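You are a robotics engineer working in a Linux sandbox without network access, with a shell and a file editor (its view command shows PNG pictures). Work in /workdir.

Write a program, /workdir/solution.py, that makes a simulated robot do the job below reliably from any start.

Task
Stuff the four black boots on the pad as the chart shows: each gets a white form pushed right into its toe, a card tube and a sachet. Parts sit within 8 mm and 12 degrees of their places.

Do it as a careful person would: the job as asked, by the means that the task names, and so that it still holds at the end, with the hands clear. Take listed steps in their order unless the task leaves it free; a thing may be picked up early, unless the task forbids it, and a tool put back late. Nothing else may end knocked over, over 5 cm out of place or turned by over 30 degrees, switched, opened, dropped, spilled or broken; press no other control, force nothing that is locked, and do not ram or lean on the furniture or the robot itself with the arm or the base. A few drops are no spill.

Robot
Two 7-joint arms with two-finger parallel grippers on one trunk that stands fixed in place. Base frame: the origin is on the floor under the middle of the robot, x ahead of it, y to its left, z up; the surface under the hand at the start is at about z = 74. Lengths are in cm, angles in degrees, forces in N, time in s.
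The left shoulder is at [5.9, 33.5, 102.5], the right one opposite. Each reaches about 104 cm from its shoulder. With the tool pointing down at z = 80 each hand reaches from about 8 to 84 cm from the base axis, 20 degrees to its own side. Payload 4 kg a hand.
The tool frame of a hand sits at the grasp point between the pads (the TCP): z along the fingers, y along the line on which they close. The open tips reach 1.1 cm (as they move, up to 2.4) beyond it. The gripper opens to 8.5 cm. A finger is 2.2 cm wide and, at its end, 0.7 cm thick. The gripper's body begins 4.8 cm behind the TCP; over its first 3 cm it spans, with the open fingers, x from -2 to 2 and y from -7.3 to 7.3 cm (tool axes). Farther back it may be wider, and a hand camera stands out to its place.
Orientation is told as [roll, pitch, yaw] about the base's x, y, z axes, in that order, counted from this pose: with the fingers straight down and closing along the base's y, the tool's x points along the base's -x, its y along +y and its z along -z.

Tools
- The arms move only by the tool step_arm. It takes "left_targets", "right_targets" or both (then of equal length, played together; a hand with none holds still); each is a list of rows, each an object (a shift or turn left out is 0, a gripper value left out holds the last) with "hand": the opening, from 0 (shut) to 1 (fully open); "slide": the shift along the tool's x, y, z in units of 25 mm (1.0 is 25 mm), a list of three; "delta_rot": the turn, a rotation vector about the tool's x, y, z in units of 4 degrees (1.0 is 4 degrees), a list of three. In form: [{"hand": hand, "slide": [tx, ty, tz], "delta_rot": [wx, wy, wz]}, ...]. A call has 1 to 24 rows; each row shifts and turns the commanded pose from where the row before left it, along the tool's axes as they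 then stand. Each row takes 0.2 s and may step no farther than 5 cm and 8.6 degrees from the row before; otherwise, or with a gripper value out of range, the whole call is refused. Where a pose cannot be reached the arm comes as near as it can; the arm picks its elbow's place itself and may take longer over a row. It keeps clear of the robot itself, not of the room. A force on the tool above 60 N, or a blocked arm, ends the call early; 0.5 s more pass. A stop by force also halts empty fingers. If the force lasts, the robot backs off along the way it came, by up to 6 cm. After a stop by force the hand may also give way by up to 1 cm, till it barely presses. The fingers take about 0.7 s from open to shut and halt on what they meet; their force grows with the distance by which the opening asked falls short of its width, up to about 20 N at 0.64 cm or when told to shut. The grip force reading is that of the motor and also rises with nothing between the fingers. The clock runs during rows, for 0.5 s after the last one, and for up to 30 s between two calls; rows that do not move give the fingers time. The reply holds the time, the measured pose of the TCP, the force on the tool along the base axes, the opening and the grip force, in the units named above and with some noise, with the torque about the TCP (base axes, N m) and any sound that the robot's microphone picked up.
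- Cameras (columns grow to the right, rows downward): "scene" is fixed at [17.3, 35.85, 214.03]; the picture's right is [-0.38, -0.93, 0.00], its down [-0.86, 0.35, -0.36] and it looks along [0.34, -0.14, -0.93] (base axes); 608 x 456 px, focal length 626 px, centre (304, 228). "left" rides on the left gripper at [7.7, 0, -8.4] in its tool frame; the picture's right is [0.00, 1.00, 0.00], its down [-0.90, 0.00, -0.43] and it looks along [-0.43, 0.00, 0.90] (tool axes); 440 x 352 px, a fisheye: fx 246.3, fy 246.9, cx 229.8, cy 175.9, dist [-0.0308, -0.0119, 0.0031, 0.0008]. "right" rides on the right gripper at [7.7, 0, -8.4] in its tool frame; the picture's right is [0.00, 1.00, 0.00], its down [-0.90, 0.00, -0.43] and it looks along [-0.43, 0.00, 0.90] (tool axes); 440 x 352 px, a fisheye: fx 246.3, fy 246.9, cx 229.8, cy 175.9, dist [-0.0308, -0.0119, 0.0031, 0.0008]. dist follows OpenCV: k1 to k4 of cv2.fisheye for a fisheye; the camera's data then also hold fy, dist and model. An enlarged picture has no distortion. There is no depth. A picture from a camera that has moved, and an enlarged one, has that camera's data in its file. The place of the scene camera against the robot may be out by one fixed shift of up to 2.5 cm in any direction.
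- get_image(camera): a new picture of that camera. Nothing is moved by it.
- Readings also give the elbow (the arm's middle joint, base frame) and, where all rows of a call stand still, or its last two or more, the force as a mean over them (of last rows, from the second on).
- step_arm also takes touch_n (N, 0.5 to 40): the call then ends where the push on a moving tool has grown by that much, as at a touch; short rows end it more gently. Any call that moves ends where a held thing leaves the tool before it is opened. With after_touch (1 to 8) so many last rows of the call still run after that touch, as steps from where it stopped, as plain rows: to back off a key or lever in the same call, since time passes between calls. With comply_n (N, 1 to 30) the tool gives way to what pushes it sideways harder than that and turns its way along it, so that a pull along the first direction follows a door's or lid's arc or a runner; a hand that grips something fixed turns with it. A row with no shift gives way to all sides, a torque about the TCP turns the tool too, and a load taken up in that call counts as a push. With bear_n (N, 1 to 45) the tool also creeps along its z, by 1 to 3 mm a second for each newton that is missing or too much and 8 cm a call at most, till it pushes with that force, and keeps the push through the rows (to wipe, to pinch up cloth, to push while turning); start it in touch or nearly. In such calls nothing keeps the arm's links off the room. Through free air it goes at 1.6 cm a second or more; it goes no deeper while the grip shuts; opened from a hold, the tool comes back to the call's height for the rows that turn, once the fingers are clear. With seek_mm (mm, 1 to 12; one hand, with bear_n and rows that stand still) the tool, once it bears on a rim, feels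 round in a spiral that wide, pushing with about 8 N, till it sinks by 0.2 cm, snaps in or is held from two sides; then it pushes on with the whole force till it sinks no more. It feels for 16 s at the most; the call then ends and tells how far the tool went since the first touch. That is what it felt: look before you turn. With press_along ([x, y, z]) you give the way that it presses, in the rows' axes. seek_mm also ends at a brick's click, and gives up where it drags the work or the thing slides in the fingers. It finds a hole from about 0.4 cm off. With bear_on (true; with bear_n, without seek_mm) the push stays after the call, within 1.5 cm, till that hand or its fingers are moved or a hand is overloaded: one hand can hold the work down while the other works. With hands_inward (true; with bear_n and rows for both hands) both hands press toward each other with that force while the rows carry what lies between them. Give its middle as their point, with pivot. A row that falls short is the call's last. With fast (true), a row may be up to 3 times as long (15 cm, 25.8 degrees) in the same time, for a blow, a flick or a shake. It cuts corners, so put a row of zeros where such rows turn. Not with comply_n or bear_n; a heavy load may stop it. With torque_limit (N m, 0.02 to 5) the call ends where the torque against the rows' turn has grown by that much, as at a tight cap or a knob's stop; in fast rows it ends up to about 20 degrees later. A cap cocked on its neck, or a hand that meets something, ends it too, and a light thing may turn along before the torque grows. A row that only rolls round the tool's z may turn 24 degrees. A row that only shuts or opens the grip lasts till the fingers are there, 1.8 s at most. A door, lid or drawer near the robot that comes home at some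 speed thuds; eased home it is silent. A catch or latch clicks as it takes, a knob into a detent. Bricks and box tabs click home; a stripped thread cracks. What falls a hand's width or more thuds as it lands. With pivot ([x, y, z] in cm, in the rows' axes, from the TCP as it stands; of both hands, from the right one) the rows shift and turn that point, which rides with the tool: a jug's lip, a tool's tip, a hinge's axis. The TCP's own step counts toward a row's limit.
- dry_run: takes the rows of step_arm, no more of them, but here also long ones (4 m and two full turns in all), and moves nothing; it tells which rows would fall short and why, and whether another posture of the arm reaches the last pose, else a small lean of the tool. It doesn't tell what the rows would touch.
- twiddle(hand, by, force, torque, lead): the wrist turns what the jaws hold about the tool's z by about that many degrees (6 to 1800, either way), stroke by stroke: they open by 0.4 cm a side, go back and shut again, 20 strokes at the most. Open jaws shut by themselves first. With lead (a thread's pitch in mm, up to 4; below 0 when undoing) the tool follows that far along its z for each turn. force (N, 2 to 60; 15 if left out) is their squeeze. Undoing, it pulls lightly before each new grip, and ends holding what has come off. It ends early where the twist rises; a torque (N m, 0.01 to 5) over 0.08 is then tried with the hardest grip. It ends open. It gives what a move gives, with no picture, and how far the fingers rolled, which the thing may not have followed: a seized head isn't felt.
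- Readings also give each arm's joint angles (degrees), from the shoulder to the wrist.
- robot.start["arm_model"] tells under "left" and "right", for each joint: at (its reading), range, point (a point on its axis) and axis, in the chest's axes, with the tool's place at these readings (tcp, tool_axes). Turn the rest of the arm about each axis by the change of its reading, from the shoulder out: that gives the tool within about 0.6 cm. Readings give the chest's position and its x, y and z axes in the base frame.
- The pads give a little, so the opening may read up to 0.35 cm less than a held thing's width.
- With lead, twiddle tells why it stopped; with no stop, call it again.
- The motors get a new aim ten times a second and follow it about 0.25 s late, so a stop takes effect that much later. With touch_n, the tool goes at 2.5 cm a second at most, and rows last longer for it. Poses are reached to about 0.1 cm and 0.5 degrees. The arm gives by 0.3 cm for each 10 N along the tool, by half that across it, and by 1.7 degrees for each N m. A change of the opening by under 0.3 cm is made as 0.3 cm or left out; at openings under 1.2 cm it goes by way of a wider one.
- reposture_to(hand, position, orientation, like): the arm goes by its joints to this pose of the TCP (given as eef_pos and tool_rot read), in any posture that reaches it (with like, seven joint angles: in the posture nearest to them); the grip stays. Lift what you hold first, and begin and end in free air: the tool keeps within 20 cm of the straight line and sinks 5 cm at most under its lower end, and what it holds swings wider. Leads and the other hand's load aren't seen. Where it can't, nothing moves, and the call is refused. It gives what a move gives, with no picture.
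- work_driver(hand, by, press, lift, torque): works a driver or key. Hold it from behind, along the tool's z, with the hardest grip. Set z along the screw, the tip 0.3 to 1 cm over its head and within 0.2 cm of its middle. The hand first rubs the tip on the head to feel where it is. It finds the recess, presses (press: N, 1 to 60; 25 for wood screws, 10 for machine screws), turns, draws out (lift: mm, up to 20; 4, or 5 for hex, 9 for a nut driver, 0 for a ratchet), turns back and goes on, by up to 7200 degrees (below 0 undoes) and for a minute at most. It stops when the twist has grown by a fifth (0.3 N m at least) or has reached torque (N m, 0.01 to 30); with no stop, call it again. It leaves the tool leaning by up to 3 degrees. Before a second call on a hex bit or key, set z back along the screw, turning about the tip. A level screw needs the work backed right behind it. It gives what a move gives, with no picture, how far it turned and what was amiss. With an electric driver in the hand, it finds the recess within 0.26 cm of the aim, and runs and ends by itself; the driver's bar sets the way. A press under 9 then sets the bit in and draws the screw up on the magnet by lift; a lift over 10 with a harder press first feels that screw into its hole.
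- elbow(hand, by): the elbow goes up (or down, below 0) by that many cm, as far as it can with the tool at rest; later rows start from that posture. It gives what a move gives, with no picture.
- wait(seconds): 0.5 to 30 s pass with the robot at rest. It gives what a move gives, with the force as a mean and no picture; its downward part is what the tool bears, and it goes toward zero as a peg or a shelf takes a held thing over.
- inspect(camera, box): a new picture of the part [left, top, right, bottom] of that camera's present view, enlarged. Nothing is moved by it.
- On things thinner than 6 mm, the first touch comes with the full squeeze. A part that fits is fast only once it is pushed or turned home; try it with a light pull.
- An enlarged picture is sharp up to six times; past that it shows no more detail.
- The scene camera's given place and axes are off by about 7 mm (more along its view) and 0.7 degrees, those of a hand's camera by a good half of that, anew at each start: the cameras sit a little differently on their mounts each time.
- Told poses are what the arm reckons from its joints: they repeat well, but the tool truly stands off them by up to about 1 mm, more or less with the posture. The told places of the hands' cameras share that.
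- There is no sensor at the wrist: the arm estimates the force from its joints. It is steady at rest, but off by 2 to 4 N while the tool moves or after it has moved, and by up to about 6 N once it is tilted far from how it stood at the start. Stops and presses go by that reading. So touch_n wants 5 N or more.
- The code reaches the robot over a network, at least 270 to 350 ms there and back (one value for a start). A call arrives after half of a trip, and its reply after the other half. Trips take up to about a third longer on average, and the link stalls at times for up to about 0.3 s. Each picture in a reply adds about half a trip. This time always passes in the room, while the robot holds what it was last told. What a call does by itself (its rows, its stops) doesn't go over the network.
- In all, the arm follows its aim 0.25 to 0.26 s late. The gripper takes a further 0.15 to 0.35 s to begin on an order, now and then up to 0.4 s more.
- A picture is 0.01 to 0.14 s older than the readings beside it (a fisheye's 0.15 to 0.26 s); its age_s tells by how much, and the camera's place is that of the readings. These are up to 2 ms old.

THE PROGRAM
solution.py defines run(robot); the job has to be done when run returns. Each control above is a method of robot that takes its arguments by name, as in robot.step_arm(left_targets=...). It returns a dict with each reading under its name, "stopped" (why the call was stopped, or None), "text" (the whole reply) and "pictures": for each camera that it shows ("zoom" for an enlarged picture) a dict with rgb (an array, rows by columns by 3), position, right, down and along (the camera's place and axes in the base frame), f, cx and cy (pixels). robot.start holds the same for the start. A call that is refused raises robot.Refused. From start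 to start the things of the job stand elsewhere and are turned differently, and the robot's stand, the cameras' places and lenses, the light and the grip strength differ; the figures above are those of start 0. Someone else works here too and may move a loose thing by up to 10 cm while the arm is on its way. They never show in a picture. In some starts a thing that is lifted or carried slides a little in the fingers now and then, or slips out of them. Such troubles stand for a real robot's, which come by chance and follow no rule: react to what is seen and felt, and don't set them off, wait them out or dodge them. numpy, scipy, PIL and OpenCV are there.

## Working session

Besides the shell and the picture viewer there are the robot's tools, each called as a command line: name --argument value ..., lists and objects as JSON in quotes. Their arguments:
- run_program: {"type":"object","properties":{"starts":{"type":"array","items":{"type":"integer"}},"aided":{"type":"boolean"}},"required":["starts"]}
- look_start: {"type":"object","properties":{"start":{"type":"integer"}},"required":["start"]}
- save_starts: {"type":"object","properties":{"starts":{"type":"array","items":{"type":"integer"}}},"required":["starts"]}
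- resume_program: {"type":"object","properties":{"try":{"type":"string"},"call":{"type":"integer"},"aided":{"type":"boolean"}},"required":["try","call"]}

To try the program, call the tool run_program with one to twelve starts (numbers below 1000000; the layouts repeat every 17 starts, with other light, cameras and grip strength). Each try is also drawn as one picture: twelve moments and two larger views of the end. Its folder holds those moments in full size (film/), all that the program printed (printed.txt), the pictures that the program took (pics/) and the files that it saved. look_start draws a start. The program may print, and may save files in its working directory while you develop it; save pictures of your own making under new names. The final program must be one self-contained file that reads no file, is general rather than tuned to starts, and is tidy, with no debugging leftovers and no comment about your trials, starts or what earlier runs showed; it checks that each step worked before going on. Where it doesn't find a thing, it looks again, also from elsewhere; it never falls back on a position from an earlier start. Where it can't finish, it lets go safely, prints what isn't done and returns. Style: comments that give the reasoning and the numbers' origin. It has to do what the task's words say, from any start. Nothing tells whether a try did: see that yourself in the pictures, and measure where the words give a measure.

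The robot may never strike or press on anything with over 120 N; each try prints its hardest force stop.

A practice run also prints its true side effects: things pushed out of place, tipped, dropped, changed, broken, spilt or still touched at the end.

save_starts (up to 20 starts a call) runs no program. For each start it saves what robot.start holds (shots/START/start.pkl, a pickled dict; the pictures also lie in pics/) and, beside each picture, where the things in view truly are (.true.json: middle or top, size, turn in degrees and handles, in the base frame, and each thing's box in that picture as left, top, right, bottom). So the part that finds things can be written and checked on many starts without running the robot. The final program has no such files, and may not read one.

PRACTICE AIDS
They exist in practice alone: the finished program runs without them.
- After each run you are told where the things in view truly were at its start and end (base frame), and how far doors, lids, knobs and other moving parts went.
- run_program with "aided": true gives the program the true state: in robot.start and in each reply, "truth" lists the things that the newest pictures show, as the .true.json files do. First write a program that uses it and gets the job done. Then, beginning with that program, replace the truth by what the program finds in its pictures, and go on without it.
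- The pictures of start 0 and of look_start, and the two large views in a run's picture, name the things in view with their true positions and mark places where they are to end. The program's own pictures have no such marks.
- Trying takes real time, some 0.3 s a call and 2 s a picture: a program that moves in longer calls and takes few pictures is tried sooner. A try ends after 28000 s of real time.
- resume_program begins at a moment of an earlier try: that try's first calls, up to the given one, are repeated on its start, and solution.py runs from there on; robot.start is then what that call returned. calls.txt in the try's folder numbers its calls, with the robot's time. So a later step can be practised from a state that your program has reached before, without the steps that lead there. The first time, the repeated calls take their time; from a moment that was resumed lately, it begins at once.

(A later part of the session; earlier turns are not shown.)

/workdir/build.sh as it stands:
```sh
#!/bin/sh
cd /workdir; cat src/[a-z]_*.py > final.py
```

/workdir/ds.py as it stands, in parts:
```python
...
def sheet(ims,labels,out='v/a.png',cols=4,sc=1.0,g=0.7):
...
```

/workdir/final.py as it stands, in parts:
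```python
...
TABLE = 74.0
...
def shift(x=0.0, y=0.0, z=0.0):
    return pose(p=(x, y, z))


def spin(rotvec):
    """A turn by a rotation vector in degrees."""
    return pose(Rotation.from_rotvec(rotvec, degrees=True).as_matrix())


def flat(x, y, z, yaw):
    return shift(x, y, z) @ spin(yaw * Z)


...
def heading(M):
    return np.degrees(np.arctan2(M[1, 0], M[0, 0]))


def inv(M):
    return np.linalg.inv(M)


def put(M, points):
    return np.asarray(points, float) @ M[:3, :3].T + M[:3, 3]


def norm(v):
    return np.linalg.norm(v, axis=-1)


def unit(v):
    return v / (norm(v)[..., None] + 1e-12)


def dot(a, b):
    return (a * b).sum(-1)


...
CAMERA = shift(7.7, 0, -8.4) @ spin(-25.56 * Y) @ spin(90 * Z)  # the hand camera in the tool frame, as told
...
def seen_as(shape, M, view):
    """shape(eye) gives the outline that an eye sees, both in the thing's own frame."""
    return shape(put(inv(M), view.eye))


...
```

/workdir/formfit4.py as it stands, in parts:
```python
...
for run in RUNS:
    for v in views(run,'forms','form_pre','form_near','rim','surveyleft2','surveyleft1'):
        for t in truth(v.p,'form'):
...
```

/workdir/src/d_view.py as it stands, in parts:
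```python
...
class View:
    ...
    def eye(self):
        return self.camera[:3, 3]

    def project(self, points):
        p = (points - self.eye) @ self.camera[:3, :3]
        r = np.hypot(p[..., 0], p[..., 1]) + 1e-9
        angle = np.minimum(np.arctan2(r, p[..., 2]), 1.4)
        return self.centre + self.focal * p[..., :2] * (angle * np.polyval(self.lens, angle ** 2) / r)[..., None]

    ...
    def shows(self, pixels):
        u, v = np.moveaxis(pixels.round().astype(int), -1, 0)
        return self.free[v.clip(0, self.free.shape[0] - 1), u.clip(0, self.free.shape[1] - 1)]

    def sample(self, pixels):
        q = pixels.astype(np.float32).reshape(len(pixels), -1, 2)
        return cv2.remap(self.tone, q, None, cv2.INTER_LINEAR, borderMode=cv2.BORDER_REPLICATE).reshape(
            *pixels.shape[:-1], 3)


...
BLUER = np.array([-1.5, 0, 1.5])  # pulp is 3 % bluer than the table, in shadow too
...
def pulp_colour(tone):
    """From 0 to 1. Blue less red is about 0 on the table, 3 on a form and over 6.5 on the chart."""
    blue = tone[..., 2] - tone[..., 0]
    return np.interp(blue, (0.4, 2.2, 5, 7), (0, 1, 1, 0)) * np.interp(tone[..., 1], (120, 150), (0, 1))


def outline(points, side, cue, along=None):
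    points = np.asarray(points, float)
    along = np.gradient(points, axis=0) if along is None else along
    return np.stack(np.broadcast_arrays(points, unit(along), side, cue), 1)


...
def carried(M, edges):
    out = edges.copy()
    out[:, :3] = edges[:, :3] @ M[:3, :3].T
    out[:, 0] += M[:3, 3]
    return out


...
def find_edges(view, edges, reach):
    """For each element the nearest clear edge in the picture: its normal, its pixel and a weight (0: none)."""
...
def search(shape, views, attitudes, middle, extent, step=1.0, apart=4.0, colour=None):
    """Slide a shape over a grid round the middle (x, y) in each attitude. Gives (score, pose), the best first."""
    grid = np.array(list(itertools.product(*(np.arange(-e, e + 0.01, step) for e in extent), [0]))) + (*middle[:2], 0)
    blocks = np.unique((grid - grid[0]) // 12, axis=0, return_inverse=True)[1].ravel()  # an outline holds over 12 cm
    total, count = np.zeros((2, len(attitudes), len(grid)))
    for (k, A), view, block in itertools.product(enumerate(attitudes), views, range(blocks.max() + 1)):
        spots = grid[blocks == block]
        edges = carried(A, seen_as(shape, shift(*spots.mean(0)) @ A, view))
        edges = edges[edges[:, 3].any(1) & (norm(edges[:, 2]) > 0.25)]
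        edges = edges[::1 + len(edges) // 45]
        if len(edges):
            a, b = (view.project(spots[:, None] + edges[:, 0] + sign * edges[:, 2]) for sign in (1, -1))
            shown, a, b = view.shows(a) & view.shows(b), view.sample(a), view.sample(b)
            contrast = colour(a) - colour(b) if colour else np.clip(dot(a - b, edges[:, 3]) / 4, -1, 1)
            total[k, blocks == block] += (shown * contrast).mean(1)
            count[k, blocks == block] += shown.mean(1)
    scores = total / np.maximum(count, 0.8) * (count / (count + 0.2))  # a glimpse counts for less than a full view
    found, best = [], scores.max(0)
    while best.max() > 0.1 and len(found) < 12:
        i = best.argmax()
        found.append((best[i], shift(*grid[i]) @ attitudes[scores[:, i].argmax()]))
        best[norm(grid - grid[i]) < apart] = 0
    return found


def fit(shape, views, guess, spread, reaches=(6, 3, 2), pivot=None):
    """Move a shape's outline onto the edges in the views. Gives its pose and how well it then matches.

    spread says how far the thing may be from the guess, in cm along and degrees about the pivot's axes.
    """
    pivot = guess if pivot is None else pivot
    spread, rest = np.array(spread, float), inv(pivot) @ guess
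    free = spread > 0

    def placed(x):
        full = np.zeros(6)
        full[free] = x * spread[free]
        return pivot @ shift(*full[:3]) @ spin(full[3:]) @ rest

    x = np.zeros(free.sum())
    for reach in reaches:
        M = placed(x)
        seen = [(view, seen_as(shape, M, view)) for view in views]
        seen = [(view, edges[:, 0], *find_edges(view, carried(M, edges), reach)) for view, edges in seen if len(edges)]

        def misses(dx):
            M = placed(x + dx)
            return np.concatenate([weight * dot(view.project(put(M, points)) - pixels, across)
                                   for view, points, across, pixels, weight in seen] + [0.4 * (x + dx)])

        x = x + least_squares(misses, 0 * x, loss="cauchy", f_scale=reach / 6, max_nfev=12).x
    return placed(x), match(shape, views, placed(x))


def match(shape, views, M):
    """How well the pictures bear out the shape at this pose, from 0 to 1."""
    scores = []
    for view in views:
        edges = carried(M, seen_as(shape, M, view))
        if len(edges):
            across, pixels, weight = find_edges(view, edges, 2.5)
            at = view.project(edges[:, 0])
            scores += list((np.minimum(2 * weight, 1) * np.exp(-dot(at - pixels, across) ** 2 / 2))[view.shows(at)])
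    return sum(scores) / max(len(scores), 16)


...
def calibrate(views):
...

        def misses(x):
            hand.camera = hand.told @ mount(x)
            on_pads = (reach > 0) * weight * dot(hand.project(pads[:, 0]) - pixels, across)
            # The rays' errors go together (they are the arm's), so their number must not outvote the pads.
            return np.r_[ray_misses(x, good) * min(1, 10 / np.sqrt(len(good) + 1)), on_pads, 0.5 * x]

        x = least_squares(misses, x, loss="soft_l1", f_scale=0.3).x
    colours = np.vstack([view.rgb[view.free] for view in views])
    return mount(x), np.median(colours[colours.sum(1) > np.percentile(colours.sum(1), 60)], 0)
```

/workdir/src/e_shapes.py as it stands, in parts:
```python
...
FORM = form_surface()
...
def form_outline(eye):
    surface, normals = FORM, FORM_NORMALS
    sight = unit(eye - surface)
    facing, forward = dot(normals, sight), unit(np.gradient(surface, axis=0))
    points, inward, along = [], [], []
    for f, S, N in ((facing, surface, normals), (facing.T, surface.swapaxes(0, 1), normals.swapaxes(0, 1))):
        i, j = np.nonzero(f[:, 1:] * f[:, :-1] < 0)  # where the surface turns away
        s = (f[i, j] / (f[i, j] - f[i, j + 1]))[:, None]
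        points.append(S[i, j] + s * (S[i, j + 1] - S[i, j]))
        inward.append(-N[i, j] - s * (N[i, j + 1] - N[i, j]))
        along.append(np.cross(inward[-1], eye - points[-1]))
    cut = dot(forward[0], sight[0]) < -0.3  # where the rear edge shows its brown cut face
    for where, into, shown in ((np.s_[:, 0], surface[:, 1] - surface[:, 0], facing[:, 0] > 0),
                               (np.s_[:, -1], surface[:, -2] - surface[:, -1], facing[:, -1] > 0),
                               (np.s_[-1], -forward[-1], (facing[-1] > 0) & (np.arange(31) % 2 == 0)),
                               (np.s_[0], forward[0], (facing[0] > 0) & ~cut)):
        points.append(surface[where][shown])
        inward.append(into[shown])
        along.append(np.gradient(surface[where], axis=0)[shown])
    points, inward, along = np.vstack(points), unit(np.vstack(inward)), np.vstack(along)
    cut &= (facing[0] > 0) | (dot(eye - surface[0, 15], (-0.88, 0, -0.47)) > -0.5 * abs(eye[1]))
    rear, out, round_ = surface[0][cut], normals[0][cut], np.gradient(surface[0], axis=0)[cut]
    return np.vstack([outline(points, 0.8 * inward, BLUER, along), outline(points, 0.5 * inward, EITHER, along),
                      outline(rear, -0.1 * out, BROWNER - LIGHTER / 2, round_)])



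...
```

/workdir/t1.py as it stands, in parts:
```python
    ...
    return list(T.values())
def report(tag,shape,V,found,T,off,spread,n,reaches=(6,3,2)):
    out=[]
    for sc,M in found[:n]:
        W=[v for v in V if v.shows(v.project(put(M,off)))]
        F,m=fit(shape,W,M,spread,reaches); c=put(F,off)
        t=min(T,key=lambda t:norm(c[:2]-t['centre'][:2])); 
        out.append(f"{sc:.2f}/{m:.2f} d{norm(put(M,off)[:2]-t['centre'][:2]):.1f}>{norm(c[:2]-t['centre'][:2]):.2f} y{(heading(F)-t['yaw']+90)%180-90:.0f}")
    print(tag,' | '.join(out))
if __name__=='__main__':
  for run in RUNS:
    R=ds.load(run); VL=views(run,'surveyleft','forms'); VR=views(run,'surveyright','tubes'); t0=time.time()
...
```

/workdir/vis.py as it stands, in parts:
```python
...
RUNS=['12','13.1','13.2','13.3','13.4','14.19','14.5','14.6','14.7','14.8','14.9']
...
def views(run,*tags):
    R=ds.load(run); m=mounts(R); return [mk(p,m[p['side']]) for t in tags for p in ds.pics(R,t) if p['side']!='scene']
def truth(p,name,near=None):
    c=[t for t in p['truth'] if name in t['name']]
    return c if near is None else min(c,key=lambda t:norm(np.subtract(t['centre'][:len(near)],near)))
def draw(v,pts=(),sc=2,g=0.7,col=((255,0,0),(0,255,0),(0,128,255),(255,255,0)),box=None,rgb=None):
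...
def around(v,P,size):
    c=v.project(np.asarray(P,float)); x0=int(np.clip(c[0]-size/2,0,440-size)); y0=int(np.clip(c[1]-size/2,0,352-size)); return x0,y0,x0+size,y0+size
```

View /workdir/v/a.png

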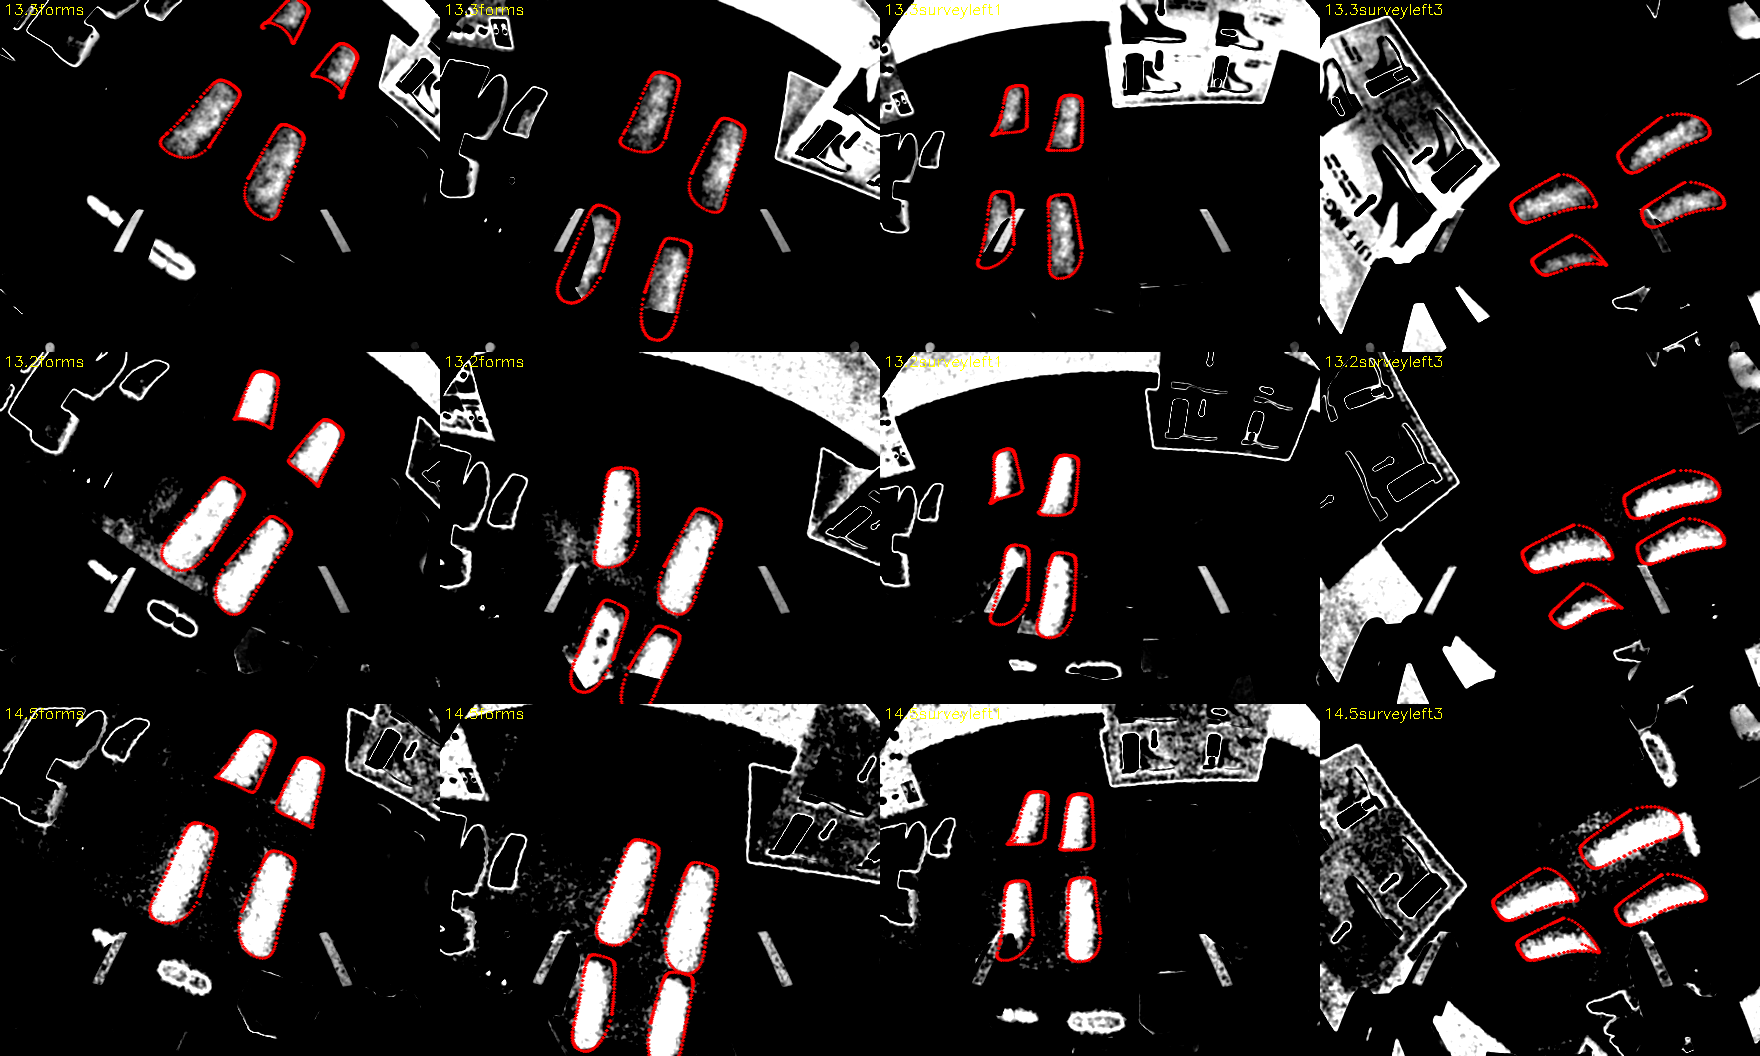

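```bash
cd /workdir && python - <<'E'
s=open('src/d_view.py').read()
old=s[s.index("    colours = np.vstack([view.rgb[view.free]"):]
s=s.replace(old,'''    return mount(x), table_colour(views)


def table_colour(views):
    """The commonest light colour on a grid over the table."""
    grid = np.array(list(itertools.product(range(34, 90), range(-60, 80), [TABLE])))
    colours = []
    for view in views:
        pixels = view.project(grid)
        u, v = pixels[view.shows(pixels)].round().astype(int).T
        colours.append(gaussian_filter(view.rgb + 2.0, (1.5, 1.5, 0))[v, u])
    colours = np.vstack(colours)
    colours = colours[colours[:, 1] > 0.7 * np.percentile(colours[:, 1], 85)]
    blue = colours[:, 2] / colours[:, 0]
    for width in (0.06, 0.03, 0.015, 0.015):
        alike = abs(blue - np.median(blue)) < width
        colours, blue = colours[alike], blue[alike]
    return colours.mean(0)
''')
s=s.replace("np.interp(blue, (0.4, 2.2, 5, 7), (0, 1, 1, 0))","np.interp(blue, (-0.8, 2.6, 5, 7), (0, 1, 1, 0))")
open('src/d_view.py','w').write(s)
s=open('src/e_shapes.py').read()
s=s.replace("outline(points, 0.8 * inward, BLUER, along)","outline(points, 1.5 * inward, BLUER, along)")
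open('src/e_shapes.py','w').write(s)
E
./build.sh; rm runs/*/mounts.pkl; python t1.py f; cat > t3.py <<'E'
from vis import *
for run in RUNS:
    V=views(run,'forms','survey'); out=[]
    for side in ('left','right'):
        b=[];tb=[]
        for v in V:
            if v.p['side']!=side: continue
            for t in truth(v.p,'form'):
                M=flat(*t['centre'][:2],74,t['yaw']); px=v.project(put(M,FORM[3:16,12:19].reshape(-1,3)))
                if v.shows(px).all():
                    c=v.sample(px[None])[0]; b.append((c[:,2]-c[:,0]).mean())
        out.append(np.percentile(b,[10,50,90]) if b else None)
    print(run,out)
E
python t3.py
```

```text
12 forms 3s 0.74/0.73 d0.3>0.05 y-1 | 0.74/0.64 d0.9>0.07 y0 | 0.67/0.58 d1.0>0.21 y0 | 0.59/0.48 d1.1>0.42 y-2 | 0.42/0.29 d4.7>2.75 y-3 | 0.42/0.15 d6.0>6.52 y45
13.1 forms 4s 0.68/0.63 d0.5>0.07 y-1 | 0.63/0.63 d1.2>0.06 y0 | 0.56/0.60 d0.9>0.38 y-1 | 0.31/0.21 d5.5>4.74 y-3 | 0.30/0.24 d26.0>26.20 y4 | 0.29/0.19 d4.5>4.17 y11
13.2 forms 4s 0.64/0.59 d1.1>0.31 y-0 | 0.57/0.52 d0.8>0.45 y0 | 0.37/0.42 d1.6>0.74 y-3 | 0.34/0.42 d0.7>0.36 y1 | 0.30/0.19 d5.5>4.80 y6 | 0.28/0.22 d6.1>5.50 y-65
13.3 forms 4s 0.69/0.59 d0.2>0.19 y1 | 0.65/0.57 d0.6>0.23 y-0 | 0.49/0.50 d0.8>0.30 y0 | 0.39/0.21 d4.8>3.54 y-5 | 0.34/0.23 d1.7>1.21 y-12 | 0.34/0.18 d5.0>4.25 y3
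13.4 forms 4s 0.75/0.65 d1.0>0.28 y1 | 0.56/0.59 d1.1>0.25 y0 | 0.48/0.57 d1.4>0.35 y0 | 0.43/0.29 d4.1>3.84 y48 | 0.42/0.22 d4.7>3.36 y-1 | 0.35/0.43 d1.2>0.15 y-1
14.19 forms 4s 0.68/0.53 d1.2>0.24 y-0 | 0.63/0.49 d0.6>0.35 y-0 | 0.39/0.45 d0.3>0.36 y-0 | 0.36/0.31 d0.7>0.33 y4 | 0.32/0.19 d4.4>3.98 y-43 | 0.30/0.15 d5.5>4.77 y3
14.5 forms 4s 0.67/0.44 d1.1>0.36 y0 | 0.62/0.47 d1.1>0.33 y-0 | 0.38/0.45 d0.9>0.50 y-0 | 0.36/0.25 d4.0>3.79 y47 | 0.32/0.17 d4.3>3.69 y-0 | 0.30/0.19 d4.6>4.20 y-1
14.6 forms 4s 0.62/0.49 d1.3>0.23 y-0 | 0.57/0.54 d1.5>0.12 y0 | 0.33/0.25 d2.3>1.81 y-18 | 0.32/0.17 d4.4>4.19 y12 | 0.28/0.18 d3.9>3.03 y-11 | 0.27/0.10 d6.8>6.48 y20
14.7 forms 4s 0.66/0.60 d1.2>0.11 y1 | 0.62/0.59 d1.5>0.08 y0 | 0.45/0.50 d0.5>0.23 y-1 | 0.42/0.19 d1.7>1.72 y-3 | 0.40/0.18 d3.8>3.34 y-1 | 0.37/0.26 d5.1>4.40 y-50
14.8 forms 4s 0.61/0.55 d0.4>0.17 y0 | 0.57/0.47 d0.7>0.27 y-0 | 0.48/0.51 d0.7>0.46 y0 | 0.35/0.23 d4.5>4.72 y49 | 0.34/0.22 d4.6>3.91 y-2 | 0.30/0.26 d15.1>15.21 y-31
14.9 forms 4s 0.66/0.58 d0.5>0.20 y0 | 0.61/0.61 d0.4>0.04 y-0 | 0.53/0.53 d0.1>0.37 y0 | 0.36/0.25 d5.4>3.88 y-2 | 0.32/0.26 d4.9>5.53 y-68 | 0.29/0.16 d6.0>5.03 y18
12 [array([3.75, 4.37, 4.69]), None]
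13.1 [array([4.3 , 4.98, 5.23]), None]
13.2 [array([4.33, 5.06, 5.71]), None]
13.3 [array([3.68, 4.08, 4.2 ]), array([3.78, 3.78, 3.78])]
13.4 [array([4.13, 4.63, 5.02]), None]
14.19 [array([4.26, 4.67, 6.63]), None]
14.5 [array([4.05, 4.27, 4.56]), array([4.2, 4.2, 4.2])]
14.6 [array([4.26, 4.77, 5.08]), array([3.21, 3.21, 3.21])]
14.7 [array([3.87, 4.37, 4.63]), None]
14.8 [array([4.02, 4.42, 4.67]), None]
14.9 [array([4.13, 4.65, 5.19]), None]
```

```bash
cd /workdir && python - <<'E'
s=open('src/d_view.py').read()
s=s.replace("np.interp(blue, (-0.8, 2.6, 5, 7), (0, 1, 1, 0))","np.interp(blue, (0, 3.2, 6.3, 8.5), (0, 1, 1, 0))").replace("3 on a form and over 6.5 on the chart","4 to 5 on a form and over 8 on the chart")
s=s.replace("""            total[k, blocks == block] += (shown * contrast).mean(1)
            count[k, blocks == block] += shown.mean(1)
""","""            worth = np.minimum(1, (40 / norm(view.eye - spots - A[:3, 3])) ** 4)  # near views show more
            total[k, blocks == block] += worth * (shown * contrast).mean(1)
            count[k, blocks == block] += worth * shown.mean(1)
""")
s=s.replace("scores = total / np.maximum(count, 0.8) * (count / (count + 0.2))","scores = total / (count + 0.15)")
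open('src/d_view.py','w').write(s)
E
./build.sh; python t1.py f & python t1.py tb > v/t.txt; wait; cut -c1-200 v/t.txt
```

```text
12 forms 3s 0.76/0.64 d0.9>0.07 y0 | 0.64/0.71 d0.7>0.05 y-1 | 0.64/0.57 d0.6>0.28 y0 | 0.58/0.42 d1.1>1.03 y-0 | 0.43/0.26 d4.2>3.46 y-1 | 0.40/0.15 d6.0>6.52 y45
13.1 forms 3s 0.69/0.63 d0.5>0.07 y-1 | 0.63/0.63 d0.2>0.06 y0 | 0.51/0.61 d0.2>0.35 y-1 | 0.40/0.38 d0.8>0.21 y-1 | 0.40/0.19 d19.1>18.92 y-4 | 0.38/0.21 d5.5>4.74 y-3
13.2 forms 4s 0.67/0.52 d0.8>0.48 y0 | 0.65/0.59 d1.1>0.31 y-0 | 0.42/0.36 d1.6>1.14 y-1 | 0.40/0.42 d1.6>0.74 y-3 | 0.35/0.19 d5.5>4.80 y6 | 0.34/0.22 d4.4>3.47 y-1
13.3 forms 4s 0.73/0.57 d0.6>0.23 y-0 | 0.65/0.59 d0.2>0.19 y1 | 0.51/0.50 d0.8>0.30 y0 | 0.43/0.23 d1.7>1.21 y-12 | 0.40/0.18 d5.0>4.25 y3 | 0.37/0.21 d4.8>3.54 y-5
13.4 forms 4s 0.71/0.65 d1.0>0.28 y1 | 0.58/0.59 d1.0>0.25 y0 | 0.47/0.56 d1.2>0.40 y-0 | 0.42/0.29 d4.1>3.84 y48 | 0.41/0.39 d0.6>0.27 y1 | 0.40/0.22 d4.7>3.36 y-1
14.19 forms 4s 0.67/0.49 d0.6>0.35 y-0 | 0.67/0.53 d1.2>0.24 y-0 | 0.42/0.45 d0.3>0.36 y-0 | 0.41/0.31 d0.7>0.33 y4 | 0.34/0.13 d5.5>5.13 y6 | 0.33/0.22 d4.5>2.74 y-2
14.5 forms 4s 0.66/0.44 d1.1>0.36 y0 | 0.66/0.47 d0.7>0.36 y-0 | 0.38/0.45 d0.9>0.50 y-0 | 0.36/0.25 d4.0>3.79 y47 | 0.36/0.25 d1.3>1.18 y-2 | 0.35/0.17 d5.2>4.67 y0
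14.6 forms 4s 0.68/0.49 d1.1>0.23 y-0 | 0.62/0.54 d0.9>0.13 y0 | 0.34/0.44 d1.3>0.32 y1 | 0.32/0.17 d5.4>4.90 y12 | 0.31/0.17 d2.1>1.71 y-2 | 0.29/0.19 d4.8>4.41 y1
14.7 forms 4s 0.67/0.60 d1.2>0.11 y1 | 0.63/0.59 d0.4>0.08 y0 | 0.51/0.43 d0.8>0.20 y-0 | 0.51/0.50 d0.5>0.23 y-1 | 0.38/0.19 d4.8>4.96 y-0 | 0.35/0.22 d3.9>3.21 y-8
14.8 forms 4s 0.62/0.55 d0.4>0.17 y0 | 0.57/0.47 d0.7>0.27 y-0 | 0.48/0.51 d0.7>0.46 y0 | 0.38/0.39 d0.7>0.14 y-0 | 0.35/0.22 d4.6>3.91 y-2 | 0.31/0.27 d4.7>4.68 y55
14.9 forms 4s 0.70/0.58 d0.5>0.20 y0 | 0.67/0.61 d0.4>0.04 y-0 | 0.63/0.53 d1.1>0.46 y-0 | 0.40/0.32 d1.2>0.22 y2 | 0.38/0.25 d5.4>3.88 y-2 | 0.33/0.21 d4.9>5.38 y-68
12 boots 3s 0.27/0.71 d0.0>0.21 y-0 | 0.23/0.65 d1.0>0.24 y-1 | 0.22/0.59 d0.0>0.05 y-1 | 0.22/0.62 d0.7>0.07 y-1 | 0.16/0.26 d2.9>2.78 y-14 | 0.16/0.22 d7.6>7.41 y-21
12 tubes 4s 0.82/0.85 d0.5>0.17 y39 | 0.78/0.79 d0.6>0.15 y69 | 0.75/0.90 d0.2>0.18 y85 | 0.61/0.81 d0.7>0.17 y-77 | 0.33/0.12 d4.0>4.07 y39 | 0.30/0.16 d4.6>3.59 y85
13.1 boots 4s 0.27/0.84 d0.4>0.13 y-0 | 0.27/0.83 d0.6>0.18 y0 | 0.25/0.79 d0.5>0.19 y1 | 0.22/0.85 d0.7>0.12 y0 | 0.17/0.23 d9.6>9.57 y19 | 0.16/0.25 d10.5>10.22 y-15
13.1 tubes 5s 0.83/0.81 d0.5>0.17 y46 | 0.79/0.79 d0.6>0.12 y54 | 0.73/0.79 d0.4>0.09 y68 | 0.50/0.79 d0.1>0.11 y-63 | 0.32/0.13 d18.3>18.35 y46 | 0.32/0.16 d27.8>27.73 y46
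13.2 boots 4s 0.32/0.78 d0.8>0.31 y-0 | 0.23/0.70 d0.8>0.28 y1 | 0.22/0.81 d0.4>0.22 y-0 | 0.21/0.82 d0.5>0.25 y-2 | 0.16/0.24 d24.1>23.81 y6 | 0.15/0.28 d3.2>3.07 y19
13.2 tubes 5s 0.78/0.80 d0.4>0.15 y19 | 0.78/0.81 d0.3>0.15 y-52 | 0.71/0.79 d0.5>0.17 y-51 | 0.64/0.78 d0.1>0.22 y65 | 0.28/0.17 d11.5>11.46 y-51 | 0.28/0.14 d10.3>10.28 y65
13.3 boots 4s 0.26/0.82 d0.7>0.15 y-0 | 0.21/0.71 d0.7>0.24 y2 | 0.20/0.76 d0.4>0.26 y-0 | 0.19/0.76 d0.4>0.17 y-0 | 0.17/0.21 d3.3>3.54 y17 | 0.16/0.25 d30.4>29.93 y-18
13.3 tubes 5s 0.79/0.72 d0.4>0.06 y14 | 0.78/0.71 d0.1>0.18 y89 | 0.73/0.72 d0.2>0.12 y73 | 0.69/0.74 d0.4>0.11 y-69 | 0.32/0.12 d13.3>13.35 y-69 | 0.31/0.17 d10.8>10.60 y-69
13.4 boots 4s 0.29/0.84 d0.7>0.27 y-0 | 0.25/0.82 d0.5>0.11 y2 | 0.22/0.82 d0.2>0.13 y-0 | 0.20/0.79 d0.8>0.26 y1 | 0.17/0.27 d32.4>32.23 y-1 | 0.17/0.26 d3.4>3.14 y-16
13.4 tubes 5s 0.76/0.83 d0.5>0.17 y43 | 0.76/0.77 d0.1>0.17 y-77 | 0.73/0.83 d0.4>0.23 y-41 | 0.51/0.82 d0.7>0.20 y74 | 0.33/0.16 d17.0>16.79 y-41 | 0.29/0.12 d17.0>16.86 y-41
14.19 boots 4s 0.32/0.76 d0.7>0.13 y1 | 0.23/0.79 d0.4>0.36 y1 | 0.22/0.73 d1.2>0.41 y-0 | 0.22/0.69 d0.7>0.31 y-1 | 0.16/0.26 d22.6>22.69 y23 | 0.16/0.24 d2.2>2.18 y-8
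14.19 tubes 5s 0.77/0.78 d0.5>0.22 y-52 | 0.77/0.77 d0.4>0.23 y19 | 0.63/0.76 d0.8>0.19 y-51 | 0.60/0.74 d0.7>0.19 y65 | 0.28/0.14 d10.1>10.10 y65 | 0.27/0.14 d9.5>9.55 y-51
14.5 boots 4s 0.32/0.67 d0.7>0.27 y0 | 0.27/0.66 d0.3>0.21 y-0 | 0.26/0.61 d0.5>0.16 y-1 | 0.26/0.75 d0.9>0.31 y0 | 0.18/0.29 d3.1>3.07 y18 | 0.16/0.26 d8.1>8.15 y-13
14.5 tubes 5s 0.79/0.68 d0.4>0.06 y-17 | 0.79/0.69 d0.2>0.06 y-76 | 0.72/0.71 d0.5>0.06 y4 | 0.69/0.67 d0.5>0.04 y-13 | 0.36/0.15 d12.8>12.80 y-76 | 0.30/0.16 d21.4>21.59 y-13
14.6 boots 4s 0.29/0.80 d0.1>0.15 y1 | 0.25/0.78 d0.9>0.39 y-0 | 0.24/0.83 d0.4>0.31 y1 | 0.21/0.66 d0.5>0.16 y3 | 0.15/0.28 d10.3>9.92 y-18 | 0.15/0.27 d5.4>5.37 y16
14.6 tubes 5s 0.81/0.70 d0.4>0.19 y-19 | 0.78/0.71 d0.2>0.22 y71 | 0.65/0.76 d0.1>0.22 y28 | 0.60/0.71 d0.3>0.20 y-41 | 0.31/0.20 d13.7>13.95 y28 | 0.29/0.12 d18.8>18.89 y-41
14.7 boots 4s 0.29/0.76 d0.8>0.13 y0 | 0.25/0.68 d0.7>0.13 y0 | 0.23/0.71 d0.1>0.15 y1 | 0.23/0.66 d0.2>0.22 y4 | 0.18/0.35 d1.7>1.70 y-17 | 0.17/0.31 d3.0>2.83 y15
14.7 tubes 5s 0.80/0.80 d0.6>0.20 y-86 | 0.68/0.70 d0.2>0.18 y-82 | 0.67/0.72 d0.2>0.21 y-22 | 0.64/0.73 d0.5>0.21 y-17 | 0.33/0.12 d12.1>12.12 y-86 | 0.32/0.09 d27.4>27.45 y-17
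14.8 boots 4s 0.30/0.79 d0.6>0.19 y-0 | 0.25/0.72 d0.6>0.15 y0 | 0.25/0.78 d0.6>0.07 y0 | 0.23/0.69 d0.8>0.15 y2 | 0.16/0.22 d31.3>31.80 y2 | 0.16/0.36 d2.9>2.95 y16
14.8 tubes 5s 0.81/0.71 d0.1>0.22 y81 | 0.80/0.71 d0.4>0.09 y-47 | 0.76/0.69 d0.4>0.13 y69 | 0.73/0.71 d0.3>0.14 y-17 | 0.35/0.17 d18.6>18.27 y81 | 0.31/0.14 d4.0>3.31 y-47
14.9 boots 4s 0.26/0.70 d0.1>0.26 y-1 | 0.25/0.71 d0.8>0.14 y-1 | 0.24/0.71 d0.5>0.13 y-0 | 0.23/0.67 d0.9>0.23 y-0 | 0.18/0.29 d2.4>2.63 y-21 | 0.18/0.20 d26.5>26.83 y-7
14.9 tubes 5s 0.79/0.77 d0.5>0.14 y81 | 0.77/0.72 d0.2>0.09 y2 | 0.75/0.73 d0.1>0.13 y79 | 0.74/0.75 d0.2>0.16 y50 | 0.40/0.18 d19.5>19.37 y81 | 0.35/0.16 d19.8>19.58 y81
```

```bash
cd /workdir && python - <<'E'
s=open('src/d_view.py').read()
s=s.replace("""            worth = np.minimum(1, (40 / norm(view.eye - spots - A[:3, 3])) ** 4)  # near views show more
""","""            worth = 0.03 + unit(view.eye - spots - edges[:, 0].mean(0))[:, 2] ** 8  # from above, less is hidden
""").replace("(count + 0.15)","(count + 0.06)")
open('src/d_view.py','w').write(s)
s=open('t1.py').read()
a=s.index('def report'); b=s.index("if __name__")
s=s[:a]+'''def report(tag,shape,V,found,T,off,spread,n,reaches=(6,3,2)):
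    good=[];bad=[]
    for sc,M in found[:n]:
        W=sorted([v for v in V if v.shows(v.project(put(M,off)))],key=lambda v:-unit(v.eye-put(M,off))[2])[:3]
        if not W: continue
        F,m=fit(shape,W,M,spread,reaches); c=put(F,off)
        t=min(T,key=lambda t:norm(c[:2]-t['centre'][:2])); d=norm(c[:2]-t['centre'][:2])
        (good if d<1 else bad).append(f"{sc*100:.0f}/{m*100:.0f}"+(f":{d*10:.0f}" if d<9 else ''))
    print(tag,*good,' | ',*bad)
'''+s[b:]
open('t1.py','w').write(s)
E
./build.sh; python t1.py f & python t1.py tb > v/t.txt; wait; sort -k2,2 v/t.txt
```

```text
12 forms 3s 80/67:1 71/57:2 67/73:0 62/52:3  |  46/25:35 39/27:28
13.1 forms 4s 71/64:0 67/66:1 56/59:3 43/40:3  |  41/20 39/26
13.2 forms 4s 69/29:5 67/62:3 42/38:4 39/46:5  |  36/21:49 35/19:41
13.3 forms 4s 75/53:2 70/60:1 50/51:3 42/38:3  |  41/20:45 40/26:29
13.4 forms 4s 76/64:2 61/56:2 47/35:8 43/34:3  |  45/28:38 43/21:44
14.19 forms 3s 70/47:3 68/58:2 42/45:4 41/32:5  |  36/22:51 34/17:49
14.5 forms 4s 66/46:2 65/29:4 38/32:7  |  37/20:16 37/17:50 35/24:38
14.6 forms 4s 71/28:8 63/36:1  |  34/19:11 33/18:48 30/20:14 30/25:37
14.7 forms 4s 69/63:1 64/60:0 56/43:2 54/53:2  |  40/24:39 38/18:36
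14.8 forms 4s 65/51:2 56/48:2 51/50:4 39/40:2  |  38/21:39 33/21
14.9 forms 4s 72/57:1 72/61:1 67/53:4 41/37:1  |  40/23:49 36/28:50
12 boots 3s 88/72:2 76/63:3 75/66:0 71/60:1  |  64/24 62/14
13.1 boots 4s 97/83:1 90/85:2 90/89:2 85/88:1  |  64/36:36 62/34:27
13.2 boots 4s 98/81:3 88/76:3 87/82:3 85/83:2  |  67/36:26 64/40:15
13.3 boots 4s 93/84:1 89/76:2 82/74:2 81/80:2  |  68/31:28 67/24
13.4 boots 4s 91/87:3 89/88:1 85/90:1 83/86:2  |  62/32:20 61/39:60
14.19 boots 4s 97/80:1 91/75:4 86/72:3 85/79:4  |  69/36:18 64/28:30
14.5 boots 4s 93/80:3 91/78:3 85/73:2 80/70:2  |  67/39:30 60/28:29
14.6 boots 4s 93/79:4 89/86:3 83/83:1 82/76:2  |  57/21 57/34:51
14.7 boots 4s 87/77:1 84/72:1 77/80:2 68/67:4  |  62/23 61/30
14.8 boots 7s 95/79:2 83/70:1 82/78:2 82/84:1  |  64/44 60/34:26
14.9 boots 5s 89/73:2 86/48:7 85/75:2 83/75:3  |  69/29:33 61/35
12 tubes 4s 85/85:2 80/79:1 75/90:2 63/82:2  |  32/19 31/18
13.1 tubes 5s 85/83:2 81/82:2 77/82:1 52/80:1  |  40/18 39/10
13.2 tubes 5s 81/83:1 79/80:2 74/82:2 69/79:2  |  36/16 32/22
13.3 tubes 6s 82/73:1 81/71:1 72/76:1 68/71:1  |  35/16 34/15
13.4 tubes 5s 80/79:1 78/84:2 75/83:2 53/88:2  |  40/19 35/13
14.19 tubes 5s 80/81:2 79/80:2 65/77:2 65/79:2  |  36/16 31/17
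14.5 tubes 5s 83/69:1 82/69:1 74/69:0 65/75:1  |  37/14 31/16
14.6 tubes 6s 83/72:2 81/70:2 67/80:2 60/75:2  |  35/15 34/22
14.7 tubes 6s 82/81:2 70/75:2 68/75:2 62/74:2  |  35/10 35/10
14.8 tubes 9s 84/72:2 83/73:1 77/73:1 73/75:1  |  37/20 36/12
14.9 tubes 6s 82/78:2 80/75:1 78/77:1 71/77:2  |  42/19 38/20
```

```bash
cd /workdir && cat > t4.py <<'E'
from vis import *
import sys
rng=np.random.default_rng(0)
ims=[];L=[]
for tags in (('forms',),('form_pre',),('form_near',),('form_pre','form_near')):
    D=[];MT=[]
    for run in RUNS:
        VV=[views(run,t) for t in tags]
        for V in zip(*VV):
            v=V[-1]
            if tags[0]=='forms': T=[t for t in truth(v.p,'form') if unit(v.eye-t['centre'])[2]>0.88]
            else: T=[truth(v.p,'form',put(v.told@inv(CAMERA),(0,0,12)))]
            for t in T:
                M=flat(*t['centre'][:2],74,t['yaw']); G=M@flat(*rng.normal(0,.4,2),0,rng.normal(0,3))
                F,m=fit(form_outline,V,G,(1.5,1.5,0,0,0,10),(10,6,3,2) if tags[0]!='forms' else (6,3,2)); E=inv(M)@F
                D.append(np.r_[put(E,(-7.5,0,9))-(-7.5,0,9),heading(E)]); MT.append(m)
                if len(tags)==1 and (m<0.33 or norm(D[-1][:2])>0.6) and len(ims)<12:
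                    ims.append(draw(v,[put(M,seen_as(form_outline,M,v)[:,0]),put(F,seen_as(form_outline,F,v)[:,0])],1,1.3) if tags[0]!='forms' else draw(v,[put(M,seen_as(form_outline,M,v)[:,0]),put(F,seen_as(form_outline,F,v)[:,0])],2.5,1.3,box=around(v,put(M,(0,0,4)),140))); L.append(f'{run} {tags[0]} {m:.2f}')
    D=np.array(D); print(tags,len(D),'mean',D.mean(0),'std',D.std(0),'max',abs(D).max(0),'match',np.percentile(MT,[0,10,50]))
ds.sheet(ims,L,g=1)
E
python t4.py
```

```text
('forms',) 46 mean [-0.18  0.04 -0.   -0.03] std [0.14 0.11 0.   1.19] max [0.76 0.23 0.   4.99] match [0.27 0.4  0.49]
('form_pre',) 44 mean [-0.12  0.08 -0.   -0.1 ] std [0.14 0.13 0.   0.92] max [0.69 0.8  0.   4.32] match [0.26 0.55 0.6 ]
('form_near',) 44 mean [-0.13  0.08 -0.    0.16] std [0.17 0.08 0.   0.44] max [0.88 0.29 0.   1.  ] match [0.39 0.5  0.55]
('form_pre', 'form_near') 44 mean [-0.11  0.05 -0.    0.13] std [0.11 0.24 0.   0.95] max [0.49 1.38 0.   5.38] match [0.21 0.5  0.58]
```

View /workdir/v/a.png

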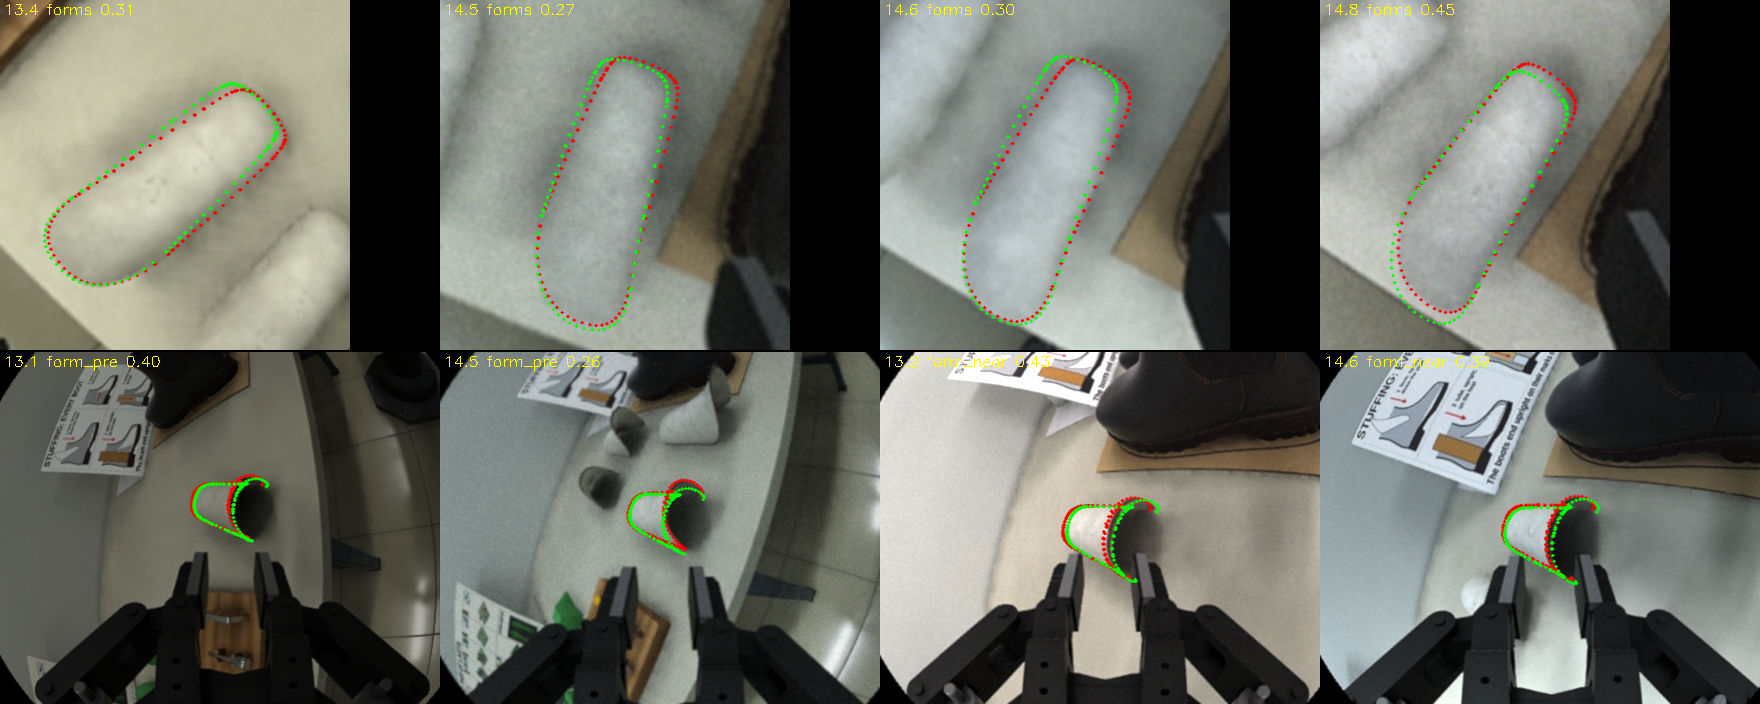

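```bash
cd /workdir && python - <<'E'
s=open('src/d_view.py').read()
a=s.index('def fit('); b=s.index('def match(')
s=s[:a]+'''def fit(shape, views, guess, spread, reaches=(6, 3, 2), pivot=None, retry=True):
    """Move a shape's outline onto the edges in the views. Gives its pose and how well it then matches.

    spread says how far the thing may be from the guess, in cm along and degrees about the pivot's axes.
    """
    pivot = guess if pivot is None else pivot
    spread, rest = np.array(spread, float), inv(pivot) @ guess
    free = spread > 0

    def placed(x):
        full = np.zeros(6)
        full[free] = x * spread[free]
        return pivot @ shift(*full[:3]) @ spin(full[3:]) @ rest

    def settle(x, reaches):
        for reach in reaches:
            M = placed(x)
            seen = [(view, seen_as(shape, M, view)) for view in views]
            seen = [(view, edges[:, 0], *find_edges(view, carried(M, edges), reach)) for view, edges in seen if len(edges)]

            def misses(dx):
                M = placed(x + dx)
                return np.concatenate([weight * dot(view.project(put(M, points)) - pixels, across)
                                       for view, points, across, pixels, weight in seen] + [0.4 * (x + dx)])

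            x = x + least_squares(misses, 0 * x, loss="cauchy", f_scale=reach / 6, max_nfev=8).x
        return match(shape, views, placed(x)), x

    score, x = settle(np.zeros(free.sum()), reaches)
    for nudge in np.vstack([np.eye(len(x)), -np.eye(len(x))]) * 0.45 if retry else ():  # it may sit on a shadow's edge
        score, x = max((score, x), settle(x + nudge, (4, 2, 2)), key=lambda result: result[0])
    return placed(x), score


'''+s[b:]
open('src/d_view.py','w').write(s)
E
./build.sh; time python t4.py
```

```text
('forms',) 46 mean [-0.19  0.02 -0.   -0.15] std [0.14 0.22 0.   1.03] max [0.76 1.29 0.   5.58] match [0.29 0.41 0.49]
('form_pre',) 44 mean [-0.1   0.06 -0.    0.14] std [0.1  0.07 0.   0.33] max [0.43 0.26 0.   0.78] match [0.52 0.57 0.61]
('form_near',) 44 mean [-0.1   0.08 -0.    0.17] std [0.1  0.07 0.   0.4 ] max [0.41 0.29 0.   1.  ] match [0.46 0.51 0.56]
('form_pre', 'form_near') 44 mean [-0.1   0.07 -0.    0.1 ] std [0.09 0.07 0.   0.33] max [0.39 0.28 0.   0.79] match [0.47 0.54 0.58]
real	0m49.964s
user	0m37.106s
sys	0m0.693s
```

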